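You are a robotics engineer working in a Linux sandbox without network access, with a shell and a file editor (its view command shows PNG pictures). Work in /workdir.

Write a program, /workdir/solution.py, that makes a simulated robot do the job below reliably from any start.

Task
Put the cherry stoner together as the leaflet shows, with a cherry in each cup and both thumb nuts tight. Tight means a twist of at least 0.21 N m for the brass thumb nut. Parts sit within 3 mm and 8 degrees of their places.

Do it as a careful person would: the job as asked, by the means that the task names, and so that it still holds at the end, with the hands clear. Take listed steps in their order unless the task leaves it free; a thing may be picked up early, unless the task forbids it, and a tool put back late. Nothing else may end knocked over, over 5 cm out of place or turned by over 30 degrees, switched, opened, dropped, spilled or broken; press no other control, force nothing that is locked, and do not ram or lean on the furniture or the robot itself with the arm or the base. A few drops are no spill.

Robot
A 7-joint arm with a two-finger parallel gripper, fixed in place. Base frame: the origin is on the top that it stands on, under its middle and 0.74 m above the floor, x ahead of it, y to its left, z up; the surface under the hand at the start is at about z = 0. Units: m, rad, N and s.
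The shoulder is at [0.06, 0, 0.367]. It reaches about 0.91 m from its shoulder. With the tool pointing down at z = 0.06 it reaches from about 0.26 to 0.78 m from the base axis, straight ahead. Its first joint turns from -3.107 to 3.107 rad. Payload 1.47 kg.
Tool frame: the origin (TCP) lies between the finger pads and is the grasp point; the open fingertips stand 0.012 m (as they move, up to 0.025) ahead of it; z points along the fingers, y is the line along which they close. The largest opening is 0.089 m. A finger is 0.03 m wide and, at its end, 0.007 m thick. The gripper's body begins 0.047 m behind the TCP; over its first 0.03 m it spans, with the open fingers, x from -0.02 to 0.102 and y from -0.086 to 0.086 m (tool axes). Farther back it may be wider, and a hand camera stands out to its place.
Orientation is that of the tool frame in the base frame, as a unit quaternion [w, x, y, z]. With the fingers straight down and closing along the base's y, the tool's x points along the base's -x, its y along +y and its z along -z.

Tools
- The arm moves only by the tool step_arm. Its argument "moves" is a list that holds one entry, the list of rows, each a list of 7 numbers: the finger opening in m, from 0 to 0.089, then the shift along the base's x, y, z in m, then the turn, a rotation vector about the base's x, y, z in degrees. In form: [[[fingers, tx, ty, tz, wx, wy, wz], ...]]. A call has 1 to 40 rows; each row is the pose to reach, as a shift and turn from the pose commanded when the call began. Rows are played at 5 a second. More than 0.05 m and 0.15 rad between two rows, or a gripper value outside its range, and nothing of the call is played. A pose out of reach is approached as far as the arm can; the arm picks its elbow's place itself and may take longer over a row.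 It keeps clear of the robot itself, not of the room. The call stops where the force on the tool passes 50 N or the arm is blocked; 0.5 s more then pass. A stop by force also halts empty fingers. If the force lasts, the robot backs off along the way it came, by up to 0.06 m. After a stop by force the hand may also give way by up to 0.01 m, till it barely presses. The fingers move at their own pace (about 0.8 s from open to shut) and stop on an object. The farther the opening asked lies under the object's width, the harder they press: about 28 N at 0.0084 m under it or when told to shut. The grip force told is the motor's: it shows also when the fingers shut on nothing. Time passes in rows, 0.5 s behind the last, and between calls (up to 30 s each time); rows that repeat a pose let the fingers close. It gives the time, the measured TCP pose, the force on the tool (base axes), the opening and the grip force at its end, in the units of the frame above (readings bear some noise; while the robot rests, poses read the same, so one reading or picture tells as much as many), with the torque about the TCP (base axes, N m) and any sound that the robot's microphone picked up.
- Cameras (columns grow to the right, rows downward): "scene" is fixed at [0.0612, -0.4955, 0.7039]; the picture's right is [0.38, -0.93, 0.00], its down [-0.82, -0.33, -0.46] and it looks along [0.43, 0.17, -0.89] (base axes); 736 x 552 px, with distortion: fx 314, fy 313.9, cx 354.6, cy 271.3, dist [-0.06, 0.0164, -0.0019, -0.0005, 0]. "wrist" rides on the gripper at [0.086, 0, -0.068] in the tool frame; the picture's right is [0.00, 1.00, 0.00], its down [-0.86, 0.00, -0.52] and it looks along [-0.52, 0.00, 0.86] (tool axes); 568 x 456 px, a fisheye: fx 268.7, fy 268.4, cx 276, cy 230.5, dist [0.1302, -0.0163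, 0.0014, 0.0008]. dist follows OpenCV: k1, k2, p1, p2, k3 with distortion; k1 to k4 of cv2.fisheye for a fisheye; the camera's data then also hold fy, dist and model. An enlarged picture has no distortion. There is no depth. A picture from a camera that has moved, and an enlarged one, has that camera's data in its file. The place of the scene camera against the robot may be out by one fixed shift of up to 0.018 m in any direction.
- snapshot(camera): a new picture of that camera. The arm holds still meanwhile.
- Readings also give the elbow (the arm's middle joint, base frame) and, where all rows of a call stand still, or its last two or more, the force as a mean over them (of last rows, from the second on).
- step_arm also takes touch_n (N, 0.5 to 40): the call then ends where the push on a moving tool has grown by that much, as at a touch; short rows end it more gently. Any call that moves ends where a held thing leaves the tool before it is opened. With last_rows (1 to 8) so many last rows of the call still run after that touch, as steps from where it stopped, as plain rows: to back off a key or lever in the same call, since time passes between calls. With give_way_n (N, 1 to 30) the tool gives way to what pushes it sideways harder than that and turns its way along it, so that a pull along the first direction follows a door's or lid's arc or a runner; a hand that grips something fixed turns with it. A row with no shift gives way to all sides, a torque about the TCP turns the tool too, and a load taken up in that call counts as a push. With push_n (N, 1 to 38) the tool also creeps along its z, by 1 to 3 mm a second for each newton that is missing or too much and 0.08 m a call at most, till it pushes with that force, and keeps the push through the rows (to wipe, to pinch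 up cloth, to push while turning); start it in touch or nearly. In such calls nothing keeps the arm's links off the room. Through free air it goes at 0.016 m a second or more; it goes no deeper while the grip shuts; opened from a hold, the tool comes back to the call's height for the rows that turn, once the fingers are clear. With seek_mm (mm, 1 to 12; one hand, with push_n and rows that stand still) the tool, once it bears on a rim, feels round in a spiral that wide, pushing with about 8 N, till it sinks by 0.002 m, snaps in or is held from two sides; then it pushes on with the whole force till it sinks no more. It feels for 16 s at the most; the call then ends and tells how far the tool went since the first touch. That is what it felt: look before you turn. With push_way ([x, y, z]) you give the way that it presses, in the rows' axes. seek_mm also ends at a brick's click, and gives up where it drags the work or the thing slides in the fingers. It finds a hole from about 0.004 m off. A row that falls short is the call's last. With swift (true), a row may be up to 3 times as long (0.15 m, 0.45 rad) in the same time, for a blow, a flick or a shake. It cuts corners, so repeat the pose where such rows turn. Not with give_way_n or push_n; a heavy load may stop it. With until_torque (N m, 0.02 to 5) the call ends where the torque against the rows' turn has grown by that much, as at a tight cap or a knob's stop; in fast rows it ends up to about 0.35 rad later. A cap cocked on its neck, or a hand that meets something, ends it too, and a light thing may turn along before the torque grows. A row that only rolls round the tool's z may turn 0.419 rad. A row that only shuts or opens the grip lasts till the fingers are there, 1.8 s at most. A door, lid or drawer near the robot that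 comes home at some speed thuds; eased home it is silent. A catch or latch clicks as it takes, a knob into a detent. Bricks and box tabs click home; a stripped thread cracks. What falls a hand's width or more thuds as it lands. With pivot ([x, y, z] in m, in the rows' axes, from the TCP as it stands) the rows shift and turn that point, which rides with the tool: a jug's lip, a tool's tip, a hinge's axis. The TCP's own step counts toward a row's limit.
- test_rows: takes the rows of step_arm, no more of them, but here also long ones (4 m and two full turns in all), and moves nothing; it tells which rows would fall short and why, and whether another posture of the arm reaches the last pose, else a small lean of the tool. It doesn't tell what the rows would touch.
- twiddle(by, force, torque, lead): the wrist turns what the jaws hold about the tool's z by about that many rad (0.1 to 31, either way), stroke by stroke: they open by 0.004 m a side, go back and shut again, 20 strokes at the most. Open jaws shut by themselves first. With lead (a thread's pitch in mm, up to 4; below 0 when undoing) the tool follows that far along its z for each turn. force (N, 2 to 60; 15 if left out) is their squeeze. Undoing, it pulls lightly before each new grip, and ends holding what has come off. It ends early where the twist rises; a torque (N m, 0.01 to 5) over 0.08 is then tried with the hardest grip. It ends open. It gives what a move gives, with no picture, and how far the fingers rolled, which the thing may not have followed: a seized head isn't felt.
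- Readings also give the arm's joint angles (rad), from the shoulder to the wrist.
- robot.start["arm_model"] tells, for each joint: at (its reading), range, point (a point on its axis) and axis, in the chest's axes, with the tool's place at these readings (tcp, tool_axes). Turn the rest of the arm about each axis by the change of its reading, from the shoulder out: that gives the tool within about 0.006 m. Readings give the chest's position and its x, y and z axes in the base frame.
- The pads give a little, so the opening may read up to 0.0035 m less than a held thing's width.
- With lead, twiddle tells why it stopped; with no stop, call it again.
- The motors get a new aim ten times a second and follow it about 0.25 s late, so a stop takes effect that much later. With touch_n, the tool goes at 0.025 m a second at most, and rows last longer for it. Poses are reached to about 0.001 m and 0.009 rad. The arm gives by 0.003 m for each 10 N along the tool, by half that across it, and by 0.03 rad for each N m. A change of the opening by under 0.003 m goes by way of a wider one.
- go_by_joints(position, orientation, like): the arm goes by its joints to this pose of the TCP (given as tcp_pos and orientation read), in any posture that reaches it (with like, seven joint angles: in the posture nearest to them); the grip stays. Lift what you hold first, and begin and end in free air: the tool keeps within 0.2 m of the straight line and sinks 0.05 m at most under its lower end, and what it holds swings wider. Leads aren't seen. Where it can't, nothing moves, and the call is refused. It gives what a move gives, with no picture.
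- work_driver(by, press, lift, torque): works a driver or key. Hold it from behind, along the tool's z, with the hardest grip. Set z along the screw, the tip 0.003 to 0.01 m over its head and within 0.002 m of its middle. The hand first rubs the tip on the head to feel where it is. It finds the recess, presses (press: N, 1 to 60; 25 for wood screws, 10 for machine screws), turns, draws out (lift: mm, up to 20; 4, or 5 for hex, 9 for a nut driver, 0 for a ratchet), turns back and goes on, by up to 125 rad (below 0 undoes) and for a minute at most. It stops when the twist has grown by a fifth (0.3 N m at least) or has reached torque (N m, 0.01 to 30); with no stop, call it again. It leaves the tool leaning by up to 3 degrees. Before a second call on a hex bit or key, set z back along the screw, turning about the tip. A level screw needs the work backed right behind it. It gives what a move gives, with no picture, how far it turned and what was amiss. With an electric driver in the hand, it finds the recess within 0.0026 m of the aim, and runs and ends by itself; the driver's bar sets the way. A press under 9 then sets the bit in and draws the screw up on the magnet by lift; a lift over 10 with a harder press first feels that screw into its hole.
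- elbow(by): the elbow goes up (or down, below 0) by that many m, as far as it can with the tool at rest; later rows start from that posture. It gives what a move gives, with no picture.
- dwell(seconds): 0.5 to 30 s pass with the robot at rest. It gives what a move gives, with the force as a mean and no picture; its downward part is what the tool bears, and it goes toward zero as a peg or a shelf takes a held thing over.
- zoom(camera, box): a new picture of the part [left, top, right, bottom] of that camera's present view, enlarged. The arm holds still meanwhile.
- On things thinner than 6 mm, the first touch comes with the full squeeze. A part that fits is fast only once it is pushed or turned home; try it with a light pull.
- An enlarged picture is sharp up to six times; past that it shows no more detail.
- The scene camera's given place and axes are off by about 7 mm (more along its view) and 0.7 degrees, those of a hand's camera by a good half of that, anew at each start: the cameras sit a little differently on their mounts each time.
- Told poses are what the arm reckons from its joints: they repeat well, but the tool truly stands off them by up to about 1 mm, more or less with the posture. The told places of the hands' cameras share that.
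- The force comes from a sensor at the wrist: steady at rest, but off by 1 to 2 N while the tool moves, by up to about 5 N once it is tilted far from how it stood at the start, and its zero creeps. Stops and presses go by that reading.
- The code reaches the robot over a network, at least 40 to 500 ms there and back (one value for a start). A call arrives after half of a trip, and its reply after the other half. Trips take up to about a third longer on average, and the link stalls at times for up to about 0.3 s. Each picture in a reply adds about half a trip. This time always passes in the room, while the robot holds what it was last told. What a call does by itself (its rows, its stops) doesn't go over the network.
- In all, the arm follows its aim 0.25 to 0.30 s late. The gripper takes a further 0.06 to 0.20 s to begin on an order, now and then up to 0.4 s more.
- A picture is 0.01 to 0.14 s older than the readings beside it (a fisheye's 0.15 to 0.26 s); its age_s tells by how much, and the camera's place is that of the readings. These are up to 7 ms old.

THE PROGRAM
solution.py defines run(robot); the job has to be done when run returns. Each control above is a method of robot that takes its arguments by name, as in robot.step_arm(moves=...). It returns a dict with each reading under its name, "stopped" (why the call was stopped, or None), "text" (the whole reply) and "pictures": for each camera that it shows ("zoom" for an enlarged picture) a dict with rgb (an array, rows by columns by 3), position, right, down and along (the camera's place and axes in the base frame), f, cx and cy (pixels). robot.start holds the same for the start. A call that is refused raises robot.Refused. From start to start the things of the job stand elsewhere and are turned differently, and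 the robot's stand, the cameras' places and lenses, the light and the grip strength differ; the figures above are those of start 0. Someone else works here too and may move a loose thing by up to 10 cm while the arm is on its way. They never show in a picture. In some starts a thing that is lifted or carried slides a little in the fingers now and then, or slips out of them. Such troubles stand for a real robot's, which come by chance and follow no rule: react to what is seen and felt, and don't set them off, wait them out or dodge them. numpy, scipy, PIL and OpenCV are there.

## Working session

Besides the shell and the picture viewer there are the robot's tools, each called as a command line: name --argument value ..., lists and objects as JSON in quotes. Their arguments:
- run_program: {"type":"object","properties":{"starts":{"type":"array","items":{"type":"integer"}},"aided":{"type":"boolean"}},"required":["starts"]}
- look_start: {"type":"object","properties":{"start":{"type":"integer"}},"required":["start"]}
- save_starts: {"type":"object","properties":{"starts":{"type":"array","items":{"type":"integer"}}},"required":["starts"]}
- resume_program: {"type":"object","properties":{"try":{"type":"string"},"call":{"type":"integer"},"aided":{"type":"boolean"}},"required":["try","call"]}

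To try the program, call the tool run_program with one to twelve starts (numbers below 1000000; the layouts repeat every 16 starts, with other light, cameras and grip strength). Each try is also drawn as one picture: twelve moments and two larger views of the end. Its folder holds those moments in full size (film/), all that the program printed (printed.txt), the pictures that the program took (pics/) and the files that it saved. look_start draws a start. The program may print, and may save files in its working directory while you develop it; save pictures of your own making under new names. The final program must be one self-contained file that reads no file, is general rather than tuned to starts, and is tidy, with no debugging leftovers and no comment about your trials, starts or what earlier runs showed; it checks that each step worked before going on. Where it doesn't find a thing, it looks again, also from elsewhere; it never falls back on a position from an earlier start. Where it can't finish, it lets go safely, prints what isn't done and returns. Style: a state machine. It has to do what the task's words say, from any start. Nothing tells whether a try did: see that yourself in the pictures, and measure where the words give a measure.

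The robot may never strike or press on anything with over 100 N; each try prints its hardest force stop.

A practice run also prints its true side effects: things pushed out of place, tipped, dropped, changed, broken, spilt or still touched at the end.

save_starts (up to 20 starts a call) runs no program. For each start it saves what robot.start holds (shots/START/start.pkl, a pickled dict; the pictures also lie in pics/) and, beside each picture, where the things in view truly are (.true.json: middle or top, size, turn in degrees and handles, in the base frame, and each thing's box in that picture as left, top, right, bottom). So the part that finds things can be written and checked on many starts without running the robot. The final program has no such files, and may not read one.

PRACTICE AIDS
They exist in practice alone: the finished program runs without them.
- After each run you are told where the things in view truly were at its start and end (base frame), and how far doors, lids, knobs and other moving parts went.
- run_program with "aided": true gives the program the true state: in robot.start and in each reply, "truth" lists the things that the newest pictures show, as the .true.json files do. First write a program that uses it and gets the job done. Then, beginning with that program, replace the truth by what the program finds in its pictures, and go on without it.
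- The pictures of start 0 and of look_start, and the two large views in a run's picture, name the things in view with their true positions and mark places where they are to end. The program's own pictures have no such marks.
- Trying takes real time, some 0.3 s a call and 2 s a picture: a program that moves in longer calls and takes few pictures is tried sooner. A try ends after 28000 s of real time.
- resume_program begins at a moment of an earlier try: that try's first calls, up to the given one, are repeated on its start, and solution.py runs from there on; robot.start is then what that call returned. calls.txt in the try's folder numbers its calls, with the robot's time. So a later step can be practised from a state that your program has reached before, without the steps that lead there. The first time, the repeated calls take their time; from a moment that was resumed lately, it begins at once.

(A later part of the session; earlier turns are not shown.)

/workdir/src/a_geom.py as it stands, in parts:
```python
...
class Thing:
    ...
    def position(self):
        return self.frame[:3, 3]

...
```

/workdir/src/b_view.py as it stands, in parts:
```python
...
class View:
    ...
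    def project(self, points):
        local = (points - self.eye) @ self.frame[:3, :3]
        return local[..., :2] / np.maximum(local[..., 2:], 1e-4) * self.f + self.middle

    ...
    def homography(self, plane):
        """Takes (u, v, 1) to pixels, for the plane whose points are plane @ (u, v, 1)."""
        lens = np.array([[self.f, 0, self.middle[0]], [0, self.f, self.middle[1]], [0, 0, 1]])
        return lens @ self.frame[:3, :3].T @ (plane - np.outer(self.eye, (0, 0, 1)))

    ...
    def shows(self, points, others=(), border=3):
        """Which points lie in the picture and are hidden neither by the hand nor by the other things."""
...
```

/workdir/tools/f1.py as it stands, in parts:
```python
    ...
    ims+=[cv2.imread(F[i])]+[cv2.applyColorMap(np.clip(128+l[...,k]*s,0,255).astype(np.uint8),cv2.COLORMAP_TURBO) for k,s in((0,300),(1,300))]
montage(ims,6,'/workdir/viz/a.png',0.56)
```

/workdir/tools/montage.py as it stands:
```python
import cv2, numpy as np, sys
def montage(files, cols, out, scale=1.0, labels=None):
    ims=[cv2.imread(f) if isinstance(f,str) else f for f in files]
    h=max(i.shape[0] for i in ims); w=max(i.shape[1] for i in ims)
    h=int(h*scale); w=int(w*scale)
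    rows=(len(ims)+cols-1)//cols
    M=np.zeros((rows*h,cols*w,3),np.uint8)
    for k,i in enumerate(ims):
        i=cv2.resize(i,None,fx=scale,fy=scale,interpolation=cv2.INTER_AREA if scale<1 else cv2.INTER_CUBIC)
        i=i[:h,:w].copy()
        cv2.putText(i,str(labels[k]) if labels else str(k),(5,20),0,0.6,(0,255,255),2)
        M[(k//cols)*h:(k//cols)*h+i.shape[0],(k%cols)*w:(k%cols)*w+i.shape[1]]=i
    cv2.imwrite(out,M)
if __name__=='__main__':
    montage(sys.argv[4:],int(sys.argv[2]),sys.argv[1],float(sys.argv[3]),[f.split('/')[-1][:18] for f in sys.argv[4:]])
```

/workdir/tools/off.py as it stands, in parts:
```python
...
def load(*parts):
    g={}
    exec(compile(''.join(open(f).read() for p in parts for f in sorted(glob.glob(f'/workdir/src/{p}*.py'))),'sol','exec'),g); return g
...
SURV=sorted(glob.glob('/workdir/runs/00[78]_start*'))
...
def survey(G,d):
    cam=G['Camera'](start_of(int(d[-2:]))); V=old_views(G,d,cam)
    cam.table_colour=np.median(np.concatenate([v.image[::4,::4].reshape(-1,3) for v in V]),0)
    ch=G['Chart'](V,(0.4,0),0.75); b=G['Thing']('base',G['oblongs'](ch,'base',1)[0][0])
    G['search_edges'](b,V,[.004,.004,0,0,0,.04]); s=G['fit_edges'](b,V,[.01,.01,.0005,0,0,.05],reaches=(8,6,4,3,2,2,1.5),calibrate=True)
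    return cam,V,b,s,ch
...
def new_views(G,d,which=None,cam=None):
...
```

```bash
cd /workdir; cat src/c_find.py src/d_arm.py src/y_debug.py
```

```text
# ---------------------------------------------------------------- finding things

def ramp(values, low, high):
    return np.clip((values - low) / (high - low), 0, 1).astype(np.float32)


def tints(view):
    """Maps, from 0 to 1, of how red, brass-coloured and pale the picture is against the table."""
    if view.tints is None:
        r, g, b = np.moveaxis(view.image - np.float32(view.camera.table_colour), 2, 0)
        light = (r + g + b) / 3
        view.tints = {"red": ramp(r - g, 0.3, 0.6) * ramp(g - b, 0.6, 0.3),
                      "brass": ramp(g - b, 0.25, 1.25) * ramp(r - g, 0.6, 0.4) * ramp(light, -1.9, -1.3),
                      "pale": ramp(b - r + 0.2 * light, -0.1, 0.4), "cool": ramp(b - r, -0.1, 0.4)}
    return view.tints


class Chart:
    """A square grid over the table, on which the pictures are laid at a chosen height."""

    CELL = 2 * MM

    def __init__(self, views, middle, half):
        self.views, self.count = views, int(2 * half / self.CELL)
        self.corner = np.array(middle[:2]) - half

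    def place(self, cells):
        return self.corner + np.asarray(cells) * self.CELL

    def layer(self, tint, z):
        """The tint's mean over the pictures at height z, steep views counting most; NaN where none shows it."""
        total = np.zeros((self.count, self.count, 2), np.float32)
        grid = np.array([[self.CELL, 0, self.corner[0]], [0, self.CELL, self.corner[1]], [0, 0, z]])
        for view in self.views:
            values = cv2.blur(tints(view)[tint], (view.span(self.CELL, z),) * 2)
            total += cv2.warpPerspective(np.dstack([values * view.weight, view.weight]), view.homography(grid),
                                         total.shape[:2], flags=cv2.INTER_LINEAR | cv2.WARP_INVERSE_MAP)
        return total[..., 0] / np.where(total[..., 1] > 0.01, total[..., 1], np.nan)

    def peaks(self, merit, least, apart, most):
        """Cells (column, row) of the highest peaks."""
        merit, found = np.nan_to_num(merit), []
        while len(found) < most and merit.max() > least:
            found.append(np.unravel_index(merit.argmax(), merit.shape)[::-1])
            cv2.circle(merit, tuple(map(int, found[-1])), int(apart / self.CELL), 0, -1)
        return found


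# tint, height, half length and width, offsets of the strips on and off the thing (mm), full contrast, hollow
OUTLINES = {"base": ("red", 10, 104, 57, -6, 8, 0.8, False), "head": ("red", 42, 100, 29, -6, 8, 0.8, False),
            "plate": ("pale", 6, 100, 49, -6, 8, 0.4, False), "tub": ("pale", 20, 64, 44, -4, 16, 0.35, False),
            "dish": ("pale", 9, 82, 57, -7, 8, 0.5, False), "guard": ("cool", 14, 63, 43, 0, 14, 0.25, True),
            "board": ("brass", 12, 50, 50, -6, 8, 0.2, False)}


def oblongs(chart, kind, most):
    """Poses at which an oblong of the kind's size and tint stands out on all four sides, with their merits."""
    tint, z, length, width, on, off, full, hollow = OUTLINES[kind]
    layer, size, cells = chart.layer(tint, z * MM), (chart.count, chart.count), MM / chart.CELL
    layer = np.dstack([np.nan_to_num(layer), np.float32(np.isfinite(layer))])
    best, best_yaw = np.zeros(size, np.float32), np.zeros(size)
    for degrees in range(0, 180, 5):
        spin = cv2.getRotationMatrix2D((chart.count / 2, chart.count / 2), degrees, 1)
        turned, sides = cv2.warpAffine(layer, spin, size), []
        for axis, half, run in ((0, width, length), (1, length, width)):
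            strip = cv2.blur(turned, (int(1.7 * run * cells), 3)[::1 - 2 * axis])
            strip = strip[..., 0] / np.where(strip[..., 1] > 0.3, strip[..., 1], np.nan)
            for side in SIDES:
                near, far, within = (np.roll(strip, side * round((half + k) * cells), axis) for k in (on, off, -off))
                sides.append(np.nan_to_num(np.clip((near - (np.maximum(far, within) if hollow else far)) / full, -1, 1)))
        merit = cv2.warpAffine(0.7 * np.mean(sides, 0) + 0.3 * np.min(sides, 0), spin, size,
                               flags=cv2.INTER_LINEAR | cv2.WARP_INVERSE_MAP)
        best_yaw[merit > best] = np.radians(degrees)
        best = np.maximum(best, merit)
    best = cv2.GaussianBlur(best, (0, 0), 1)
    return [(flat(*chart.place(cell), 0, best_yaw[cell[::-1]]), float(best[cell[::-1]]))
            for cell in chart.peaks(best, 0.25, 0.03, most)]


def stereo_points(left, right):
    """Points in the base frame, from two pictures that were taken side by side."""
    if (right.eye - left.eye) @ left.frame[:3, 0] < 0:
        left, right = right, left
    across, baseline = unit(right.eye - left.eye), np.linalg.norm(right.eye - left.eye)
    ahead = unit(left.rays(left.size[None] / 2)[0])
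    down = unit(np.cross(ahead, across))
    f, width, height, shifts = 0.85 * left.f, 640, 560, 128
    to_ray = np.c_[across, down, np.cross(across, down)] @ np.array([[1, 0, -width / 2], [0, 1, -height / 2], [0, 0, f]]) / f
    images, shown = [], []
    for view in (left, right):
        warp = functools.partial(cv2.warpPerspective, M=view.homography(to_ray + np.outer(view.eye, (0, 0, 1))),
                                 dsize=(width, height), flags=cv2.INTER_LINEAR | cv2.WARP_INVERSE_MAP)
        image = warp(np.uint8(np.clip((view.image - view.camera.table_colour) * 90 + 150, 0, 255)))
        images.append(cv2.copyMakeBorder(image, 0, 0, shifts, 0, cv2.BORDER_CONSTANT))
        shown.append(cv2.erode(warp(np.uint8(view.weight > 0)), np.ones((9, 9))) > 0)
    matcher = cv2.StereoSGBM_create(0, shifts, 5, P1=600, P2=3600, disp12MaxDiff=1, preFilterCap=31, uniquenessRatio=12,
                                    speckleWindowSize=120, speckleRange=1, mode=cv2.STEREO_SGBM_MODE_HH)
    disparity = matcher.compute(*images)[:, shifts:] / 16
    rows, columns = np.nonzero(shown[0] & (disparity > 4))
    disparity = disparity[rows, columns]
    good = shown[1][rows, np.maximum(columns - disparity.astype(int), 0)]
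    return left.eye + (np.c_[columns, rows, np.ones(len(rows))] @ to_ray.T * (f * baseline / disparity)[:, None])[good]


# ---------------------------------------------------------------- the arm

class Setback(Exception):
    """A step did not work out."""


def pointing_down(yaw):
    """Tool axes with the fingers straight down and the camera towards yaw."""
    return np.array([[np.cos(yaw), np.sin(yaw), 0], [np.sin(yaw), -np.cos(yaw), 0], [0, 0, -1]])


def tool_at(position, yaw, pitch=0.0):
    """A tool pose; a positive pitch swings the fingers towards the camera's side."""
    return pose(position, pointing_down(yaw)) @ pose(turn=(0, pitch, 0))


def bearing_of(point):
    return float(np.arctan2(point[1] - SHOULDER[1], point[0] - SHOULDER[0]))


def around(radius, bearing, z):
    return np.array([SHOULDER[0] + radius * np.cos(bearing), SHOULDER[1] + radius * np.sin(bearing), z])


def polar(tool):
    """A tool pose as the arm sees it: radius, bearing, height, and the hand's roll and swing at that bearing."""
    bearing = bearing_of(tool[:3, 3])
    axes = flat(0, 0, 0, -bearing)[:3, :3] @ tool[:3, :3]
    swing = turn_between(-UP, axes[:, 2])
    roll = yaw_of(pose(turn=-swing)[:3, :3] @ axes)
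    return np.array([np.hypot(*(tool[:3, 3] - SHOULDER)[:2]), bearing, tool[2, 3], roll, *swing[:2]])


def from_polar(values):
    radius, bearing, z, roll, *swing = values
    axes = flat(0, 0, 0, bearing) @ pose(turn=(*swing, 0))
    return pose(around(radius, bearing, z), axes[:3, :3] @ pointing_down(roll))


def steps_between(a, b, stride, twist):
    return int(max(1, np.ceil(distance(a, b) / stride), np.ceil(np.linalg.norm(turn_of(b @ inverse(a))) / twist)))


def line(a, b, stride=0.04):
    """Poses along the straight line from a (left out) to b."""
    count, turn = steps_between(a, b, stride, 0.13), turn_of(b @ inverse(a))
    return [nudged(a, np.r_[b[:3, 3] - a[:3, 3], turn] * k / count) for k in range(1, count + 1)]


def arc(a, b, stride=0.04):
    """Poses from a (left out) to b that swing round the shoulder and keep the wrist's roll within its range."""
    start, change = polar(a), polar(b) - polar(a)
    length = np.linalg.norm([change[0], change[1] * max(start[0], start[0] + change[0]), change[2]])
    turn = abs(change[1] + change[3]) + np.hypot(*change[4:]) + abs(change[1]) * np.hypot(*start[4:])
    count = int(max(1, np.ceil(length / stride), np.ceil(turn / 0.13)))
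    return [from_polar(start + change * k / count) for k in range(1, count + 1)]


def strain(tool):
    """How awkward a tool pose is for the arm; infinite where it is surely out of reach."""
    axis = tool[:3, 2]
    flange = tool[:3, 3] - 0.247 * axis - SHOULDER
    inward = -unit(flange * (1, 1, 0))
    stretch = np.linalg.norm(flange + 0.076 * unit(np.cross(np.cross(inward, UP), axis)))
    roll = abs(polar(tool)[3])
    if not 0.1 < stretch < 0.64 or roll > 2.85:
        return np.inf
    return 30 * max(stretch - 0.6, 0) + 10 * max(0.16 - stretch, 0) + 0.1 * roll + 1.5 * max(roll - 2.1, 0)


class Arm:
    """The robot's controls in terms of tool poses."""

    def __init__(self, robot):
        self.robot, self.camera, self.opening = robot, Camera(robot.start), 0.089
        self.note(robot.start)

    def note(self, reply):
        w, x, y, z = reply["orientation"]
        self.tool = pose(reply["tcp_pos"], Rotation.from_quat([x, y, z, w]).as_matrix())
        self.gap, self.squeeze, self.joints = reply["finger_gap"], reply["gripper_force"], reply["joint angles"]
        self.stopped, self.reply = reply["stopped"], reply
        return reply

    def rows(self, path):
        return [[[float(v) for v in (self.opening, *(goal[:3, 3] - self.tool[:3, 3]),
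                                     *np.degrees(turn_of(goal @ inverse(self.tool))))] for goal in path]]

    def follow(self, path, **options):
        """Plays a path of tool poses; tells whether it was played to its end."""
        path = list(path)
        while path:
            path[:1] = line(self.tool, path[0], 0.048)
            count = 1
            while count < min(len(path), 40) and np.linalg.norm(turn_of(path[count] @ inverse(self.tool))) < 3:
                count += 1
            self.note(self.robot.step_arm(moves=self.rows(path[:count]), **options))
            if self.stopped:
                return False
            path = path[count:]
        return True

    def travel(self, path):
        if not self.follow(path):
            raise Setback(f"a move was stopped: {self.stopped}")

    def steady_at(self, goal):
        """Goes to a pose close by and takes up the slack of the joints."""
        for _ in range(4):
            if distance(self.tool, goal) < 0.45 * MM and np.linalg.norm(turn_of(goal @ inverse(self.tool))) < 0.006:
                return
            self.travel(line(self.tool, goal, 0.015))

    def feel_to(self, goal, force):
        """Goes straight to a pose, gently; tells whether it got there without a touch."""
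        return self.follow(line(self.tool, goal, 4 * MM), touch_n=force)

    def seek(self, force):
        """Presses down and feels round for the way in."""
        self.note(self.robot.step_arm(moves=self.rows([self.tool] * 3), push_n=force, seek_mm=3.5, push_way=[0, 0, -1]))

    def set_fingers(self, opening):
        self.opening = opening
        self.note(self.robot.step_arm(moves=self.rows([self.tool] * 3)))

    def can_follow(self, path):
        """Asks the robot whether it would reach a path."""
        picks = np.unique(np.linspace(0, len(path) - 1, 40).astype(int))
        try:
            return "would fall short" not in self.robot.test_rows(moves=self.rows([path[k] for k in picks]))["text"]
        except self.robot.Refused:
            return False

    def straighten(self):
        """Brings a drifted elbow back over the arm; for an empty hand in free air."""
        if abs(self.joints[2]) > 0.35:
            _, bearing, _, roll, *_ = polar(self.tool)
            x, y, z, w = Rotation.from_matrix(self.tool[:3, :3]).as_quat()
            like = [bearing, self.joints[1], 0, self.joints[3], 0, self.joints[5], -roll]
            try:
                self.note(self.robot.go_by_joints(position=self.tool[:3, 3].tolist(), like=list(map(float, like)),
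                                                  orientation=[float(w), float(x), float(y), float(z)]))
            except self.robot.Refused:
                pass

    def picture(self, box):
        self.note(self.robot.dwell(seconds=0.5))
        reply = self.robot.zoom(camera="wrist", box=[int(v) for v in box])
        view = View(reply["pictures"]["zoom"], self.camera, self.tool[:3, 3], self.gap)
        DEBUG.picture(view, reply, self)  #D
        return view

    def picture_of(self, points, margin):
        """An enlarged picture of the points and of margin around them."""
        local = apply(inverse(self.camera.frame(self.tool)), points)
        pixels = np.clip(self.camera.fisheye(local), (40, 0), (520, 340))
        half = np.ptp(pixels, axis=0).max() / 2 + margin * self.camera.lens["f"] / np.linalg.norm(local, axis=1).mean()
        middle, half = (pixels.min(0) + pixels.max(0)) / 2, np.clip(half, 70, 205)
        return self.picture(np.clip(np.r_[middle - half, middle + half], 0, (568, 456, 568, 456)))
class Debug:  #D
    def __init__(self): self.n, self.truth, self.t, self.file = 0, {}, 0, None  #D
    def picture(self, view, reply, arm):  #D
        view.n = self.n; self.n += 1; self.t = arm.reply['t']  #D
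        os.makedirs('views', exist_ok=True)  #D
        p = {k: v for k, v in reply['pictures']['zoom'].items() if k != 'rgb'}  #D
        pickle.dump(dict(p=p, tcp=view.tool[:3, 3], gap=arm.gap, truth=reply.get('truth'), t=self.t, error=arm.camera.error, colour=arm.camera.table_colour, joints=arm.joints), open(f'views/{view.n:03d}.pkl', 'wb'))  #D
        self.last_truth = reply.get('truth') or []  #D
    def log(self, *a):  #D
        self.file = self.file or open('log.txt', 'w')  #D
        print(f'[{self.t:.0f}s v{self.n - 1}]', *[np.round(x, 4).tolist() if isinstance(x, (np.ndarray, float)) else x for x in a], file=self.file, flush=True)  #D
DEBUG = Debug()  #D
```

```bash
cd /workdir; cat tools/off.py tools/build.py tools/x_survey.py; ls runs | tail -40; ls viz | tail -30
```

```text
import sys,glob,json,pickle,cv2,numpy as np
sys.path.insert(0,'/workdir/tools')
from montage import montage
def load(*parts):
    g={}
    exec(compile(''.join(open(f).read() for p in parts for f in sorted(glob.glob(f'/workdir/src/{p}*.py'))),'sol','exec'),g); return g
def pic(f):
    j=json.load(open(f.replace('.png','.json'))); j['rgb']=cv2.imread(f)[...,::-1].copy(); return j
SURV=sorted(glob.glob('/workdir/runs/00[78]_start*'))
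def truth(d):
    T=pickle.load(open(d+'/truth.pkl','rb')); return T
def start_of(n): return pickle.load(open(f'/workdir/shots/{n%16}/start.pkl','rb'))
def overlay(view,things,others=(),sc=1):
    im=cv2.resize(view.rgb[...,::-1],None,fx=sc,fy=sc,interpolation=cv2.INTER_CUBIC).copy()
    for t in things:
        p,n=view.outline(t,others)
        for u in view.project(p@t.frame[:3,:3].T+t.frame[:3,3]): cv2.circle(im,tuple(np.round(((u+0.5)*sc-0.5)*4).astype(int)),4,(0,255,0),-1,shift=2)
    return im
def old_views(g,d,cam,opening=0.089):
    """Views of a run that logged no TCP: the shift is taken from the start picture."""
    w=json.load(open(d+'/pics/000_wrist.json')); ax=g['picture_axes']
    n=int(d.split('start')[-1]); s=start_of(n); R=lambda p: ax(p)@cam.mount[:3,:3].T
    shift=np.array(s['pictures']['wrist']['position'])-s['tcp_pos']-R(s['pictures']['wrist'])@cam.PLACE if n<16 else 0
    P=[pic(f) for f in sorted(glob.glob(d+'/pics/*zoom.png'))]
    return [g['View'](p,cam,np.array(p['position'])-shift-R(p)@cam.PLACE,opening) for p in P]
NAMES={'white stone tub':'tub','white cup plate':'plate','ripe cherry':'cherry','clear splash guard':'guard','red punch head':'head','coil spring':'spring','brass thumb nut':'nut','shallow cherry dish':'dish','peg board':'board','stoner leaflet':'leaflet'}
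def survey(G,d):
    cam=G['Camera'](start_of(int(d[-2:]))); V=old_views(G,d,cam)
    cam.table_colour=np.median(np.concatenate([v.image[::4,::4].reshape(-1,3) for v in V]),0)
    ch=G['Chart'](V,(0.4,0),0.75); b=G['Thing']('base',G['oblongs'](ch,'base',1)[0][0])
    G['search_edges'](b,V,[.004,.004,0,0,0,.04]); s=G['fit_edges'](b,V,[.01,.01,.0005,0,0,.05],reaches=(8,6,4,3,2,2,1.5),calibrate=True)
    return cam,V,b,s,ch
import os
def new_views(G,d,which=None,cam=None):
    cam=cam or G['Camera'](pickle.load(open(d+'/start.pkl','rb')) if os.path.exists(d+'/start.pkl') else start_of(int(d.split('start')[-1])))
    F=sorted(glob.glob(d+'/pics/*zoom.png'),key=lambda f:int(f.split('/')[-1].split('_')[0])); M=sorted(glob.glob(d+'/views/*.pkl')); F=F[len(F)-len(M):] if len(F)>len(M) else F
    V=[];T={}
    for i in (range(len(M)) if which is None else which):
        m=pickle.load(open(M[i],'rb')); p=pic(F[i]); assert abs(p['f']-m['p']['f'])<.2 and abs(p['cx']-m['p']['cx'])<.2
        if which is not None: cam.error,cam.table_colour=m['error'],m['colour']
        v=G['View'](p,cam,m['tcp'],m['gap']); v.n=i; v.meta=m; V.append(v)
        for t in m['truth'] or []: T[t['name'],tuple(t['centre'])]=t
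    return cam,V,list(T.values())
def survey2(G,d):
    cam,V,T=new_views(G,d)
    cam.table_colour=np.median(np.concatenate([v.image[::4,::4].reshape(-1,3) for v in V]),0)
    ch=G['Chart'](V,(0.4,0),0.75); b=G['Thing']('base',G['oblongs'](ch,'base',1)[0][0])
    G['search_edges'](b,V,[.004,.004,0,0,0,.04]); s=G['fit_edges'](b,V,[.01,.01,.0005,0,0,.05],reaches=(8,6,4,3,2,2,1.5),calibrate=True)
    return cam,V,T,b,s,ch
"""build.py [final] [parts=abcd] [extra files]: concatenates src into solution.py"""
import sys,glob
args=sys.argv[1:]; final='final' in args; parts=[a[6:] for a in args if a.startswith('parts=')]
files=[f for f in sorted(glob.glob('/workdir/src/*.py')) if not parts or f.split('/')[-1][0] in parts[0]]+[a for a in args if a.endswith('.py')]
text=''.join(open(f).read() for f in files)
if final: text=''.join(l for l in text.splitlines(True) if not l.rstrip().endswith('#D'))
compile(text,'s','exec'); open('/workdir/solution.py','w').write(text); print(len(text.splitlines()),'lines')
def station(radius, target, bearing):
    eye, down = around(radius, bearing, 0.48), np.arctan2(target - radius, 0.48)
    tool = tool_at((0, 0, 0), bearing, down + 0.18)
    return pose(eye - apply(tool, Camera.PLACE)) @ tool
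def run(robot):
    arm = Arm(robot); pickle.dump({k: v for k, v in robot.start.items()}, open('start.pkl', 'wb'))
    H = [t for t in robot.start['truth'] if t['name'] == 'red punch head']
    b0 = -0.45 if (H and H[0]['centre'][1] < -0.15) or not H else 0.35
    S = [(0.33, 0.29, b0 + d) for d in (0.45, -0.1, -0.65, -1.2)] + [(0.46, 0.53, b0 + d) for d in (-1.15, -0.7)] + [(0.55, 0.65, b0 + d) for d in (-0.3, 0.05, 0.4)]
    last = None
    for r, t, b in S:
        tool = station(r, t, b); side = 1 if last is None or b < last or (b == b0 - 1.15 and 0) else -1; last = b
        for s in (-1, 1):
            arm.travel(arc(arm.tool, tool @ pose((0, s * side * 0.025, 0)))); arm.picture((136, 0, 416, 280))
002_start1
003_start1
004_start0
005_start5
006_start6
007_start16
007_start17
007_start18
007_start19
008_start20
008_start21
008_start22
008_start23
008_start24
008_start25
008_start26
008_start27
008_start28
008_start29
008_start30
008_start31
009_start5
010_start5
011_start5
012_start5
013_start5
014_start5
015_start5
016_start5
017_start5
018_start5
019_start32
019_start33
019_start34
019_start35
019_start36
019_start37
019_start38
019_start39
a.png
b.png
sc0.png
sc8.png
```

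View /workdir/start0/pics/000_scene.png

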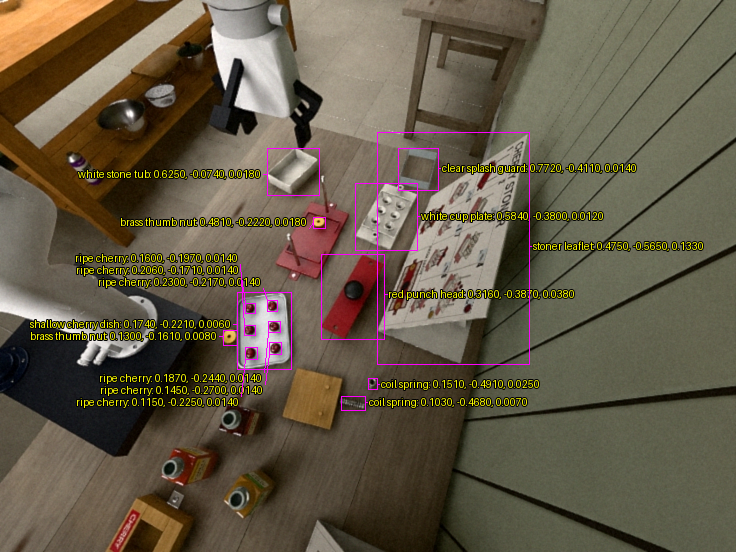

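```bash
cd /workdir; python - <<'E'
import json,glob,numpy as np
N={'white stone tub':'tub','white cup plate':'plate','ripe cherry':'ch','clear splash guard':'guard','red punch head':'head','coil spring':'spr','brass thumb nut':'nut','shallow cherry dish':'dish','peg board':'board','stoner leaflet':'leaf'}
for n in range(16):
    seen={}
    for f in glob.glob(f'shots/{n}/pics/*.true.json'):
        j=json.load(open(f)); L=j if isinstance(j,list) else j.get('things',j)
        for t in L:
            c=t.get('centre') or t.get('top'); seen[t['name'],tuple(c)]=t
    if n==0: print(list(seen.values())[0], set(k[0] for k in seen))
    print(n,' '.join(f"{N.get(k[0],k[0][:6])}({k[1][0]*1e3:.0f},{k[1][1]*1e3:.0f},{k[1][2]*1e3:.0f}" + (f";{t.get('turn',0):.0f})" if N.get(k[0]) not in('nut','spr') else ")") for k,t in sorted(seen.items()) if N.get(k[0])!='ch'))
E
```

```text
{'name': 'white stone tub', 'centre': [0.625, -0.074, 0.018], 'size': [0.128, 0.088, 0.036], 'yaw': 167.0, 'tilt': 0, 'foot_top_z': [0.0, 0.036], 'box': [267, 148, 319, 195]} {'clear splash guard', 'shallow cherry dish', 'ripe cherry', 'white cup plate', 'stoner leaflet', 'red punch head', 'white stone tub', 'brass thumb nut', 'coil spring'}
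0 nut(130,-161,8) nut(481,-222,18) guard(772,-411,14;0) spr(103,-468,7) spr(151,-491,25) head(316,-387,38;0) dish(174,-221,6;0) leaf(475,-565,133;0) plate(584,-380,12;0) tub(625,-74,18;0)
1 nut(255,17,8) nut(412,-277,8) guard(786,200,14;0) spr(464,-177,25) spr(469,12,7) head(442,-87,38;0) dish(283,-85,6;0) leaf(685,-134,133;0) plate(621,82,12;0) tub(552,302,18;0)
2 nut(4,-385,8) nut(256,-377,8) guard(756,-373,14;0) spr(56,-409,25) spr(122,-374,37) board(163,-390,13;0) head(348,-299,38;0) leaf(444,-520,133;0) plate(563,-315,12;0) tub(667,-172,18;0)
3 nut(86,-511,8) nut(406,-204,18) guard(747,-417,14;0) spr(4,-371,25) spr(379,-312,7) head(315,-396,38;0) plate(544,-376,12;0) tub(690,-198,18;0)
4 nut(235,-442,8) nut(366,-292,9) cherry(-5,-290,64;0) guard(726,-311,14;0) spr(85,-327,25) spr(416,-432,25) board(128,-400,13;0) head(315,-367,38;0) plate(549,-381,12;0) tub(698,-77,18;0)
5 nut(9,-437,8) nut(373,-445,8) guard(752,-394,14;0) spr(82,-497,37) spr(315,-457,25) head(310,-375,38;0) dish(179,-227,6;0) leaf(440,-579,133;0) plate(549,-381,12;0) tub(720,-179,18;0)
6 nut(358,-285,8) nut(497,-221,8) guard(813,259,14;0) spr(386,-225,25) spr(450,-286,25) head(466,-8,38;0) dish(279,-42,6;0) leaf(724,-64,133;0) plate(663,144,12;0) tub(611,359,18;0)
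7 nut(39,-356,8) nut(216,-113,8) guard(744,-416,14;0) spr(53,-275,25) spr(248,-370,25) head(359,-313,38;0) dish(197,-220,6;0) leaf(440,-529,133;0) plate(533,-303,12;0) tub(551,7,18;0)
8 nut(64,-412,8) nut(154,-415,10) guard(815,-360,14;0) spr(206,-472,25) spr(245,-503,25) board(204,-362,13;0) head(383,-355,38;0) leaf(490,-579,133;0) plate(629,-385,12;0) tub(725,-110,18;0)
9 nut(177,-452,8) nut(501,-248,8) guard(835,-306,14;0) spr(293,-467,25) spr(445,-384,25) head(406,-328,38;0) dish(306,-154,6;0) plate(638,-343,12;0) tub(760,-102,18;0)
10 nut(195,-66,8) nut(374,-155,11) guard(786,-316,14;0) spr(215,-409,25) spr(451,-403,25) board(154,-366,13;0) head(346,-333,38;0) dish(223,-145,6;0) plate(595,-347,12;0) tub(751,-95,18;0)
11 nut(367,133,8) nut(491,-142,8) cherry(201,-138,64;0) guard(816,356,14;0) spr(306,165,25) spr(307,-149,37) head(467,34,38;0) dish(252,24,6;0) plate(649,202,12;0) tub(620,402,18;0)
12 nut(152,-96,8) nut(213,-100,8) guard(741,-375,14;0) spr(34,-390,25) spr(277,-405,25) board(128,-350,13;0) head(316,-334,38;0) leaf(440,-529,133;0) plate(539,-319,12;0) tub(622,-7,18;0)
13 nut(259,-503,8) nut(259,-160,8) guard(825,-329,14;0) spr(423,-273,7) spr(544,-294,25) head(412,-381,38;0) plate(633,-373,12;0) tub(796,-94,18;0)
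14 nut(251,-159,8) nut(290,-448,8) guard(751,-403,14;0) spr(319,-290,25) spr(385,-231,35) head(310,-375,38;0) plate(542,-390,12;0) tub(719,-228,18;0)
15 nut(56,-353,8) nut(349,-393,8) cherry(45,-240,64;0) guard(798,-315,14;0) spr(93,-447,25) spr(356,-258,25) board(178,-350,13;0) head(360,-325,38;0) plate(584,-325,12;0) tub(660,-5,18;0)
```

```bash
cd /workdir; cat tools/montage.py; cat > tools/tops.py <<'E'
import sys; sys.path.insert(0,'/workdir/tools')
from off import *
G=load('a','b','c')
ims=[]
for d in SURV:
    n=int(d[-2:])
    if n%16 not in eval(sys.argv[1]): continue
    cam,V,b,s,ch=survey(G,d)
    # orthophoto at z=0.008 from steepest view
    S=1.25e-3; x0,y0=b.position[0]-.55,b.position[1]-.36; W,H=int(.98/S),int(.72/S)
    if abs(b.position[1])<.15 or abs(G['wrap'](2*G['yaw_of'](b.frame)))>.5: x0,y0=0.05,-.35; H=int(.8/S); W=int(.9/S)
    grid=np.array([[S,0,x0],[0,-S,y0+H*S],[0,0,.008]]); best=np.zeros((H,W)); out=np.zeros((H,W,3),np.uint8)
    for v in V:
        w=cv2.warpPerspective(v.weight,v.homography(grid),(W,H),flags=cv2.WARP_INVERSE_MAP); im=cv2.warpPerspective(v.rgb[...,::-1].copy(),v.homography(grid),(W,H),flags=cv2.WARP_INVERSE_MAP|cv2.INTER_LINEAR)
        m=w>best; out[m]=im[m]; best=np.maximum(best,w)
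    out=np.uint8(np.clip(out*(110/np.median(out[best>0])),0,255)); o=np.zeros((640,790,3),np.uint8); o[:H,:W]=out
    cv2.putText(o,str(n%16),(5,25),0,.9,(0,255,255),2); ims.append(o)
cv2.imwrite('viz/a.png',np.vstack([np.hstack(ims[i:i+2]) for i in range(0,len(ims),2)]))
E
python tools/tops.py "(3,4,10,12)"
```

```text
import cv2, numpy as np, sys
def montage(files, cols, out, scale=1.0, labels=None):
    ims=[cv2.imread(f) if isinstance(f,str) else f for f in files]
    h=max(i.shape[0] for i in ims); w=max(i.shape[1] for i in ims)
    h=int(h*scale); w=int(w*scale)
    rows=(len(ims)+cols-1)//cols
    M=np.zeros((rows*h,cols*w,3),np.uint8)
    for k,i in enumerate(ims):
        i=cv2.resize(i,None,fx=scale,fy=scale,interpolation=cv2.INTER_AREA if scale<1 else cv2.INTER_CUBIC)
        i=i[:h,:w].copy()
        cv2.putText(i,str(labels[k]) if labels else str(k),(5,20),0,0.6,(0,255,255),2)
        M[(k//cols)*h:(k//cols)*h+i.shape[0],(k%cols)*w:(k%cols)*w+i.shape[1]]=i
    cv2.imwrite(out,M)
if __name__=='__main__':
    montage(sys.argv[4:],int(sys.argv[2]),sys.argv[1],float(sys.argv[3]),[f.split('/')[-1][:18] for f in sys.argv[4:]])
```

View /workdir/viz/a.png

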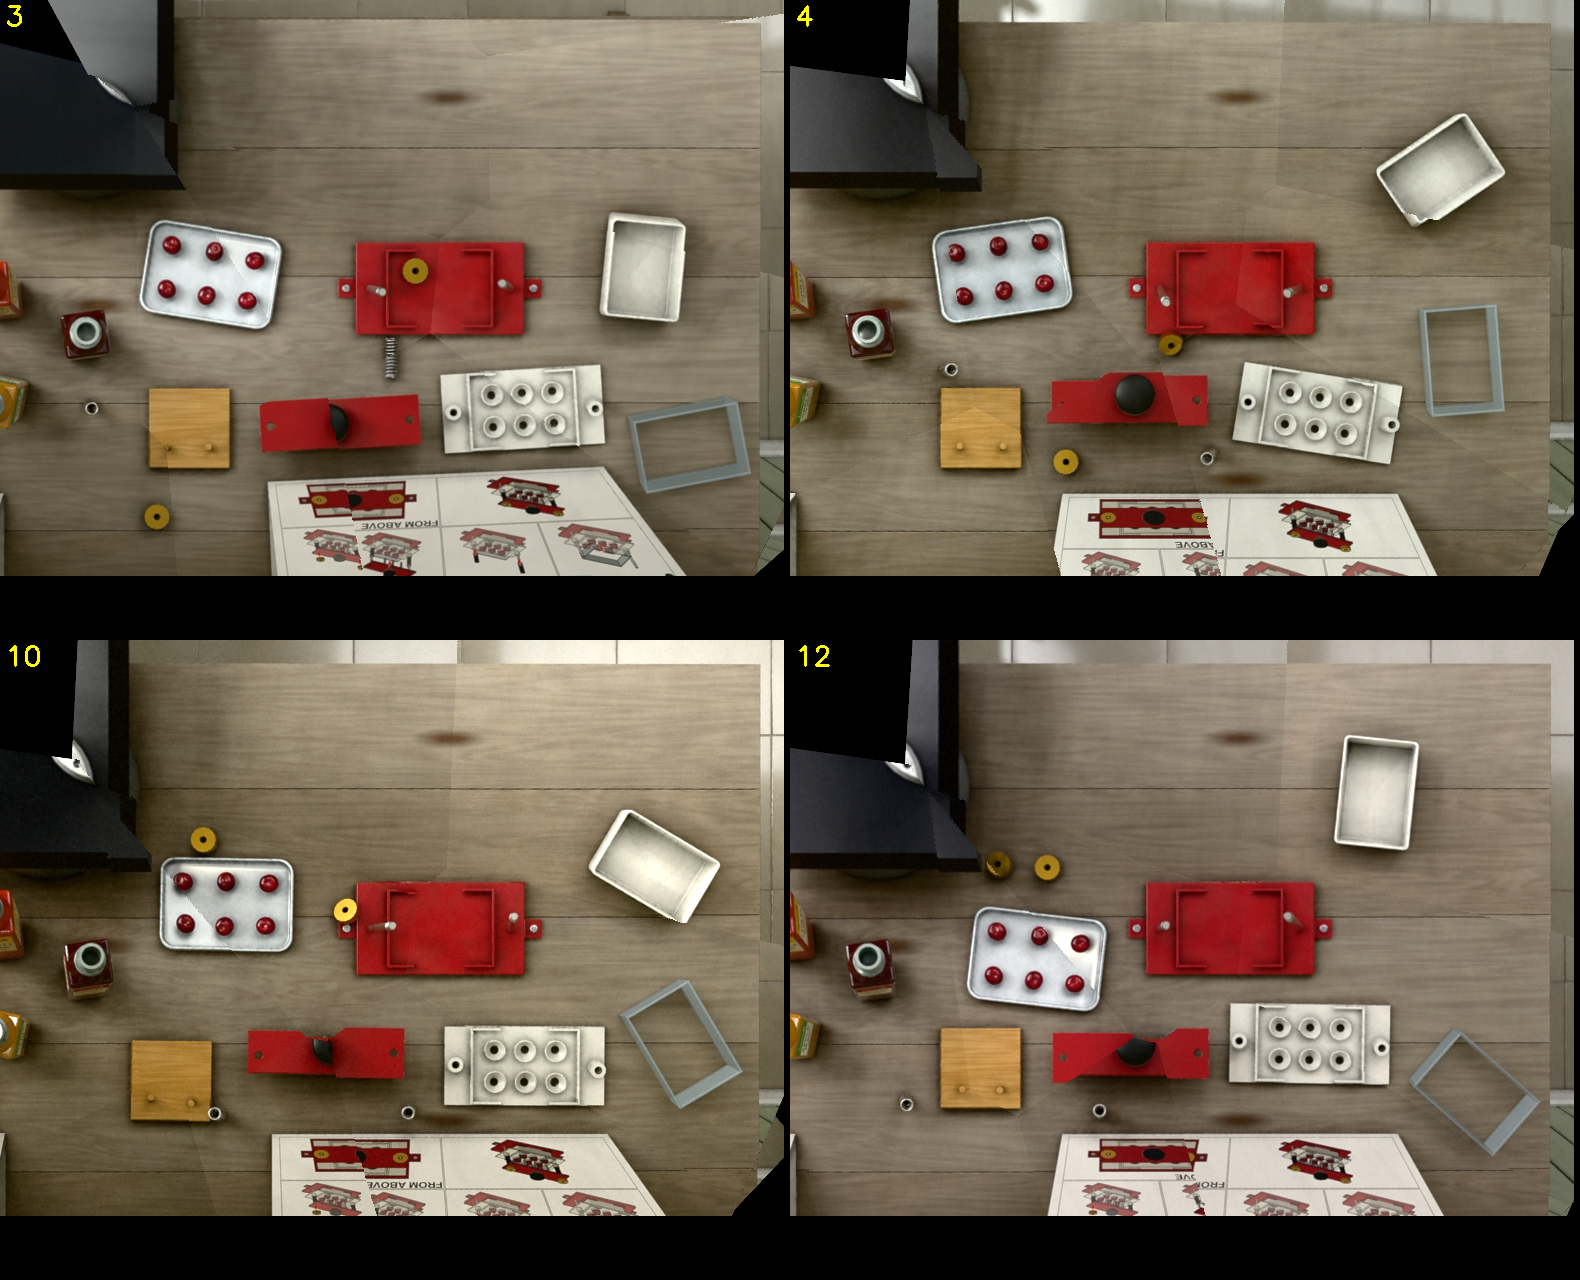

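```bash
cd /workdir; cat > /tmp/s1.py <<'E'
import sys; sys.path.insert(0,'/workdir/tools')
from off import *
G=load('a','b','c')
rows=[]
for n in range(32,40):
    cam,V,T=new_views(G,f'runs/019_start{n}')
    S={tuple(np.round(t['centre'],2)):t for t in T if t['name']=='coil spring'}
    row=[]
    for t in list(S.values())[:2]:
        c=np.array([t['centre']]); W=[v for v in V[::2] if v.shows(c,border=30)[0]]
        W.sort(key=lambda v:-G['unit'](v.eye-c[0])[2])
        W=(W[:2]+W[-1:]+W)[:3]
        for v in W:
            u=v.project(c)[0]; im=cv2.getRectSubPix(v.rgb[...,::-1].copy(),(64,64),tuple(map(float,u))); im=np.uint8(np.clip(im*(100/np.median(v.rgb)),0,255))
            im=cv2.resize(im,None,fx=2.5,fy=2.5,interpolation=cv2.INTER_CUBIC); cv2.putText(im,f"{np.degrees(np.arccos(G['unit'](v.eye-c[0])[2])):.0f}",(3,15),0,.5,(0,255,255)); row.append(im)
    rows.append(np.hstack((row+row)[:6]))
cv2.imwrite('viz/a.png',np.hstack([np.vstack(rows[:4]),np.vstack(rows[4:])]))
E
python /tmp/s1.py
```

```text
(no output)
```

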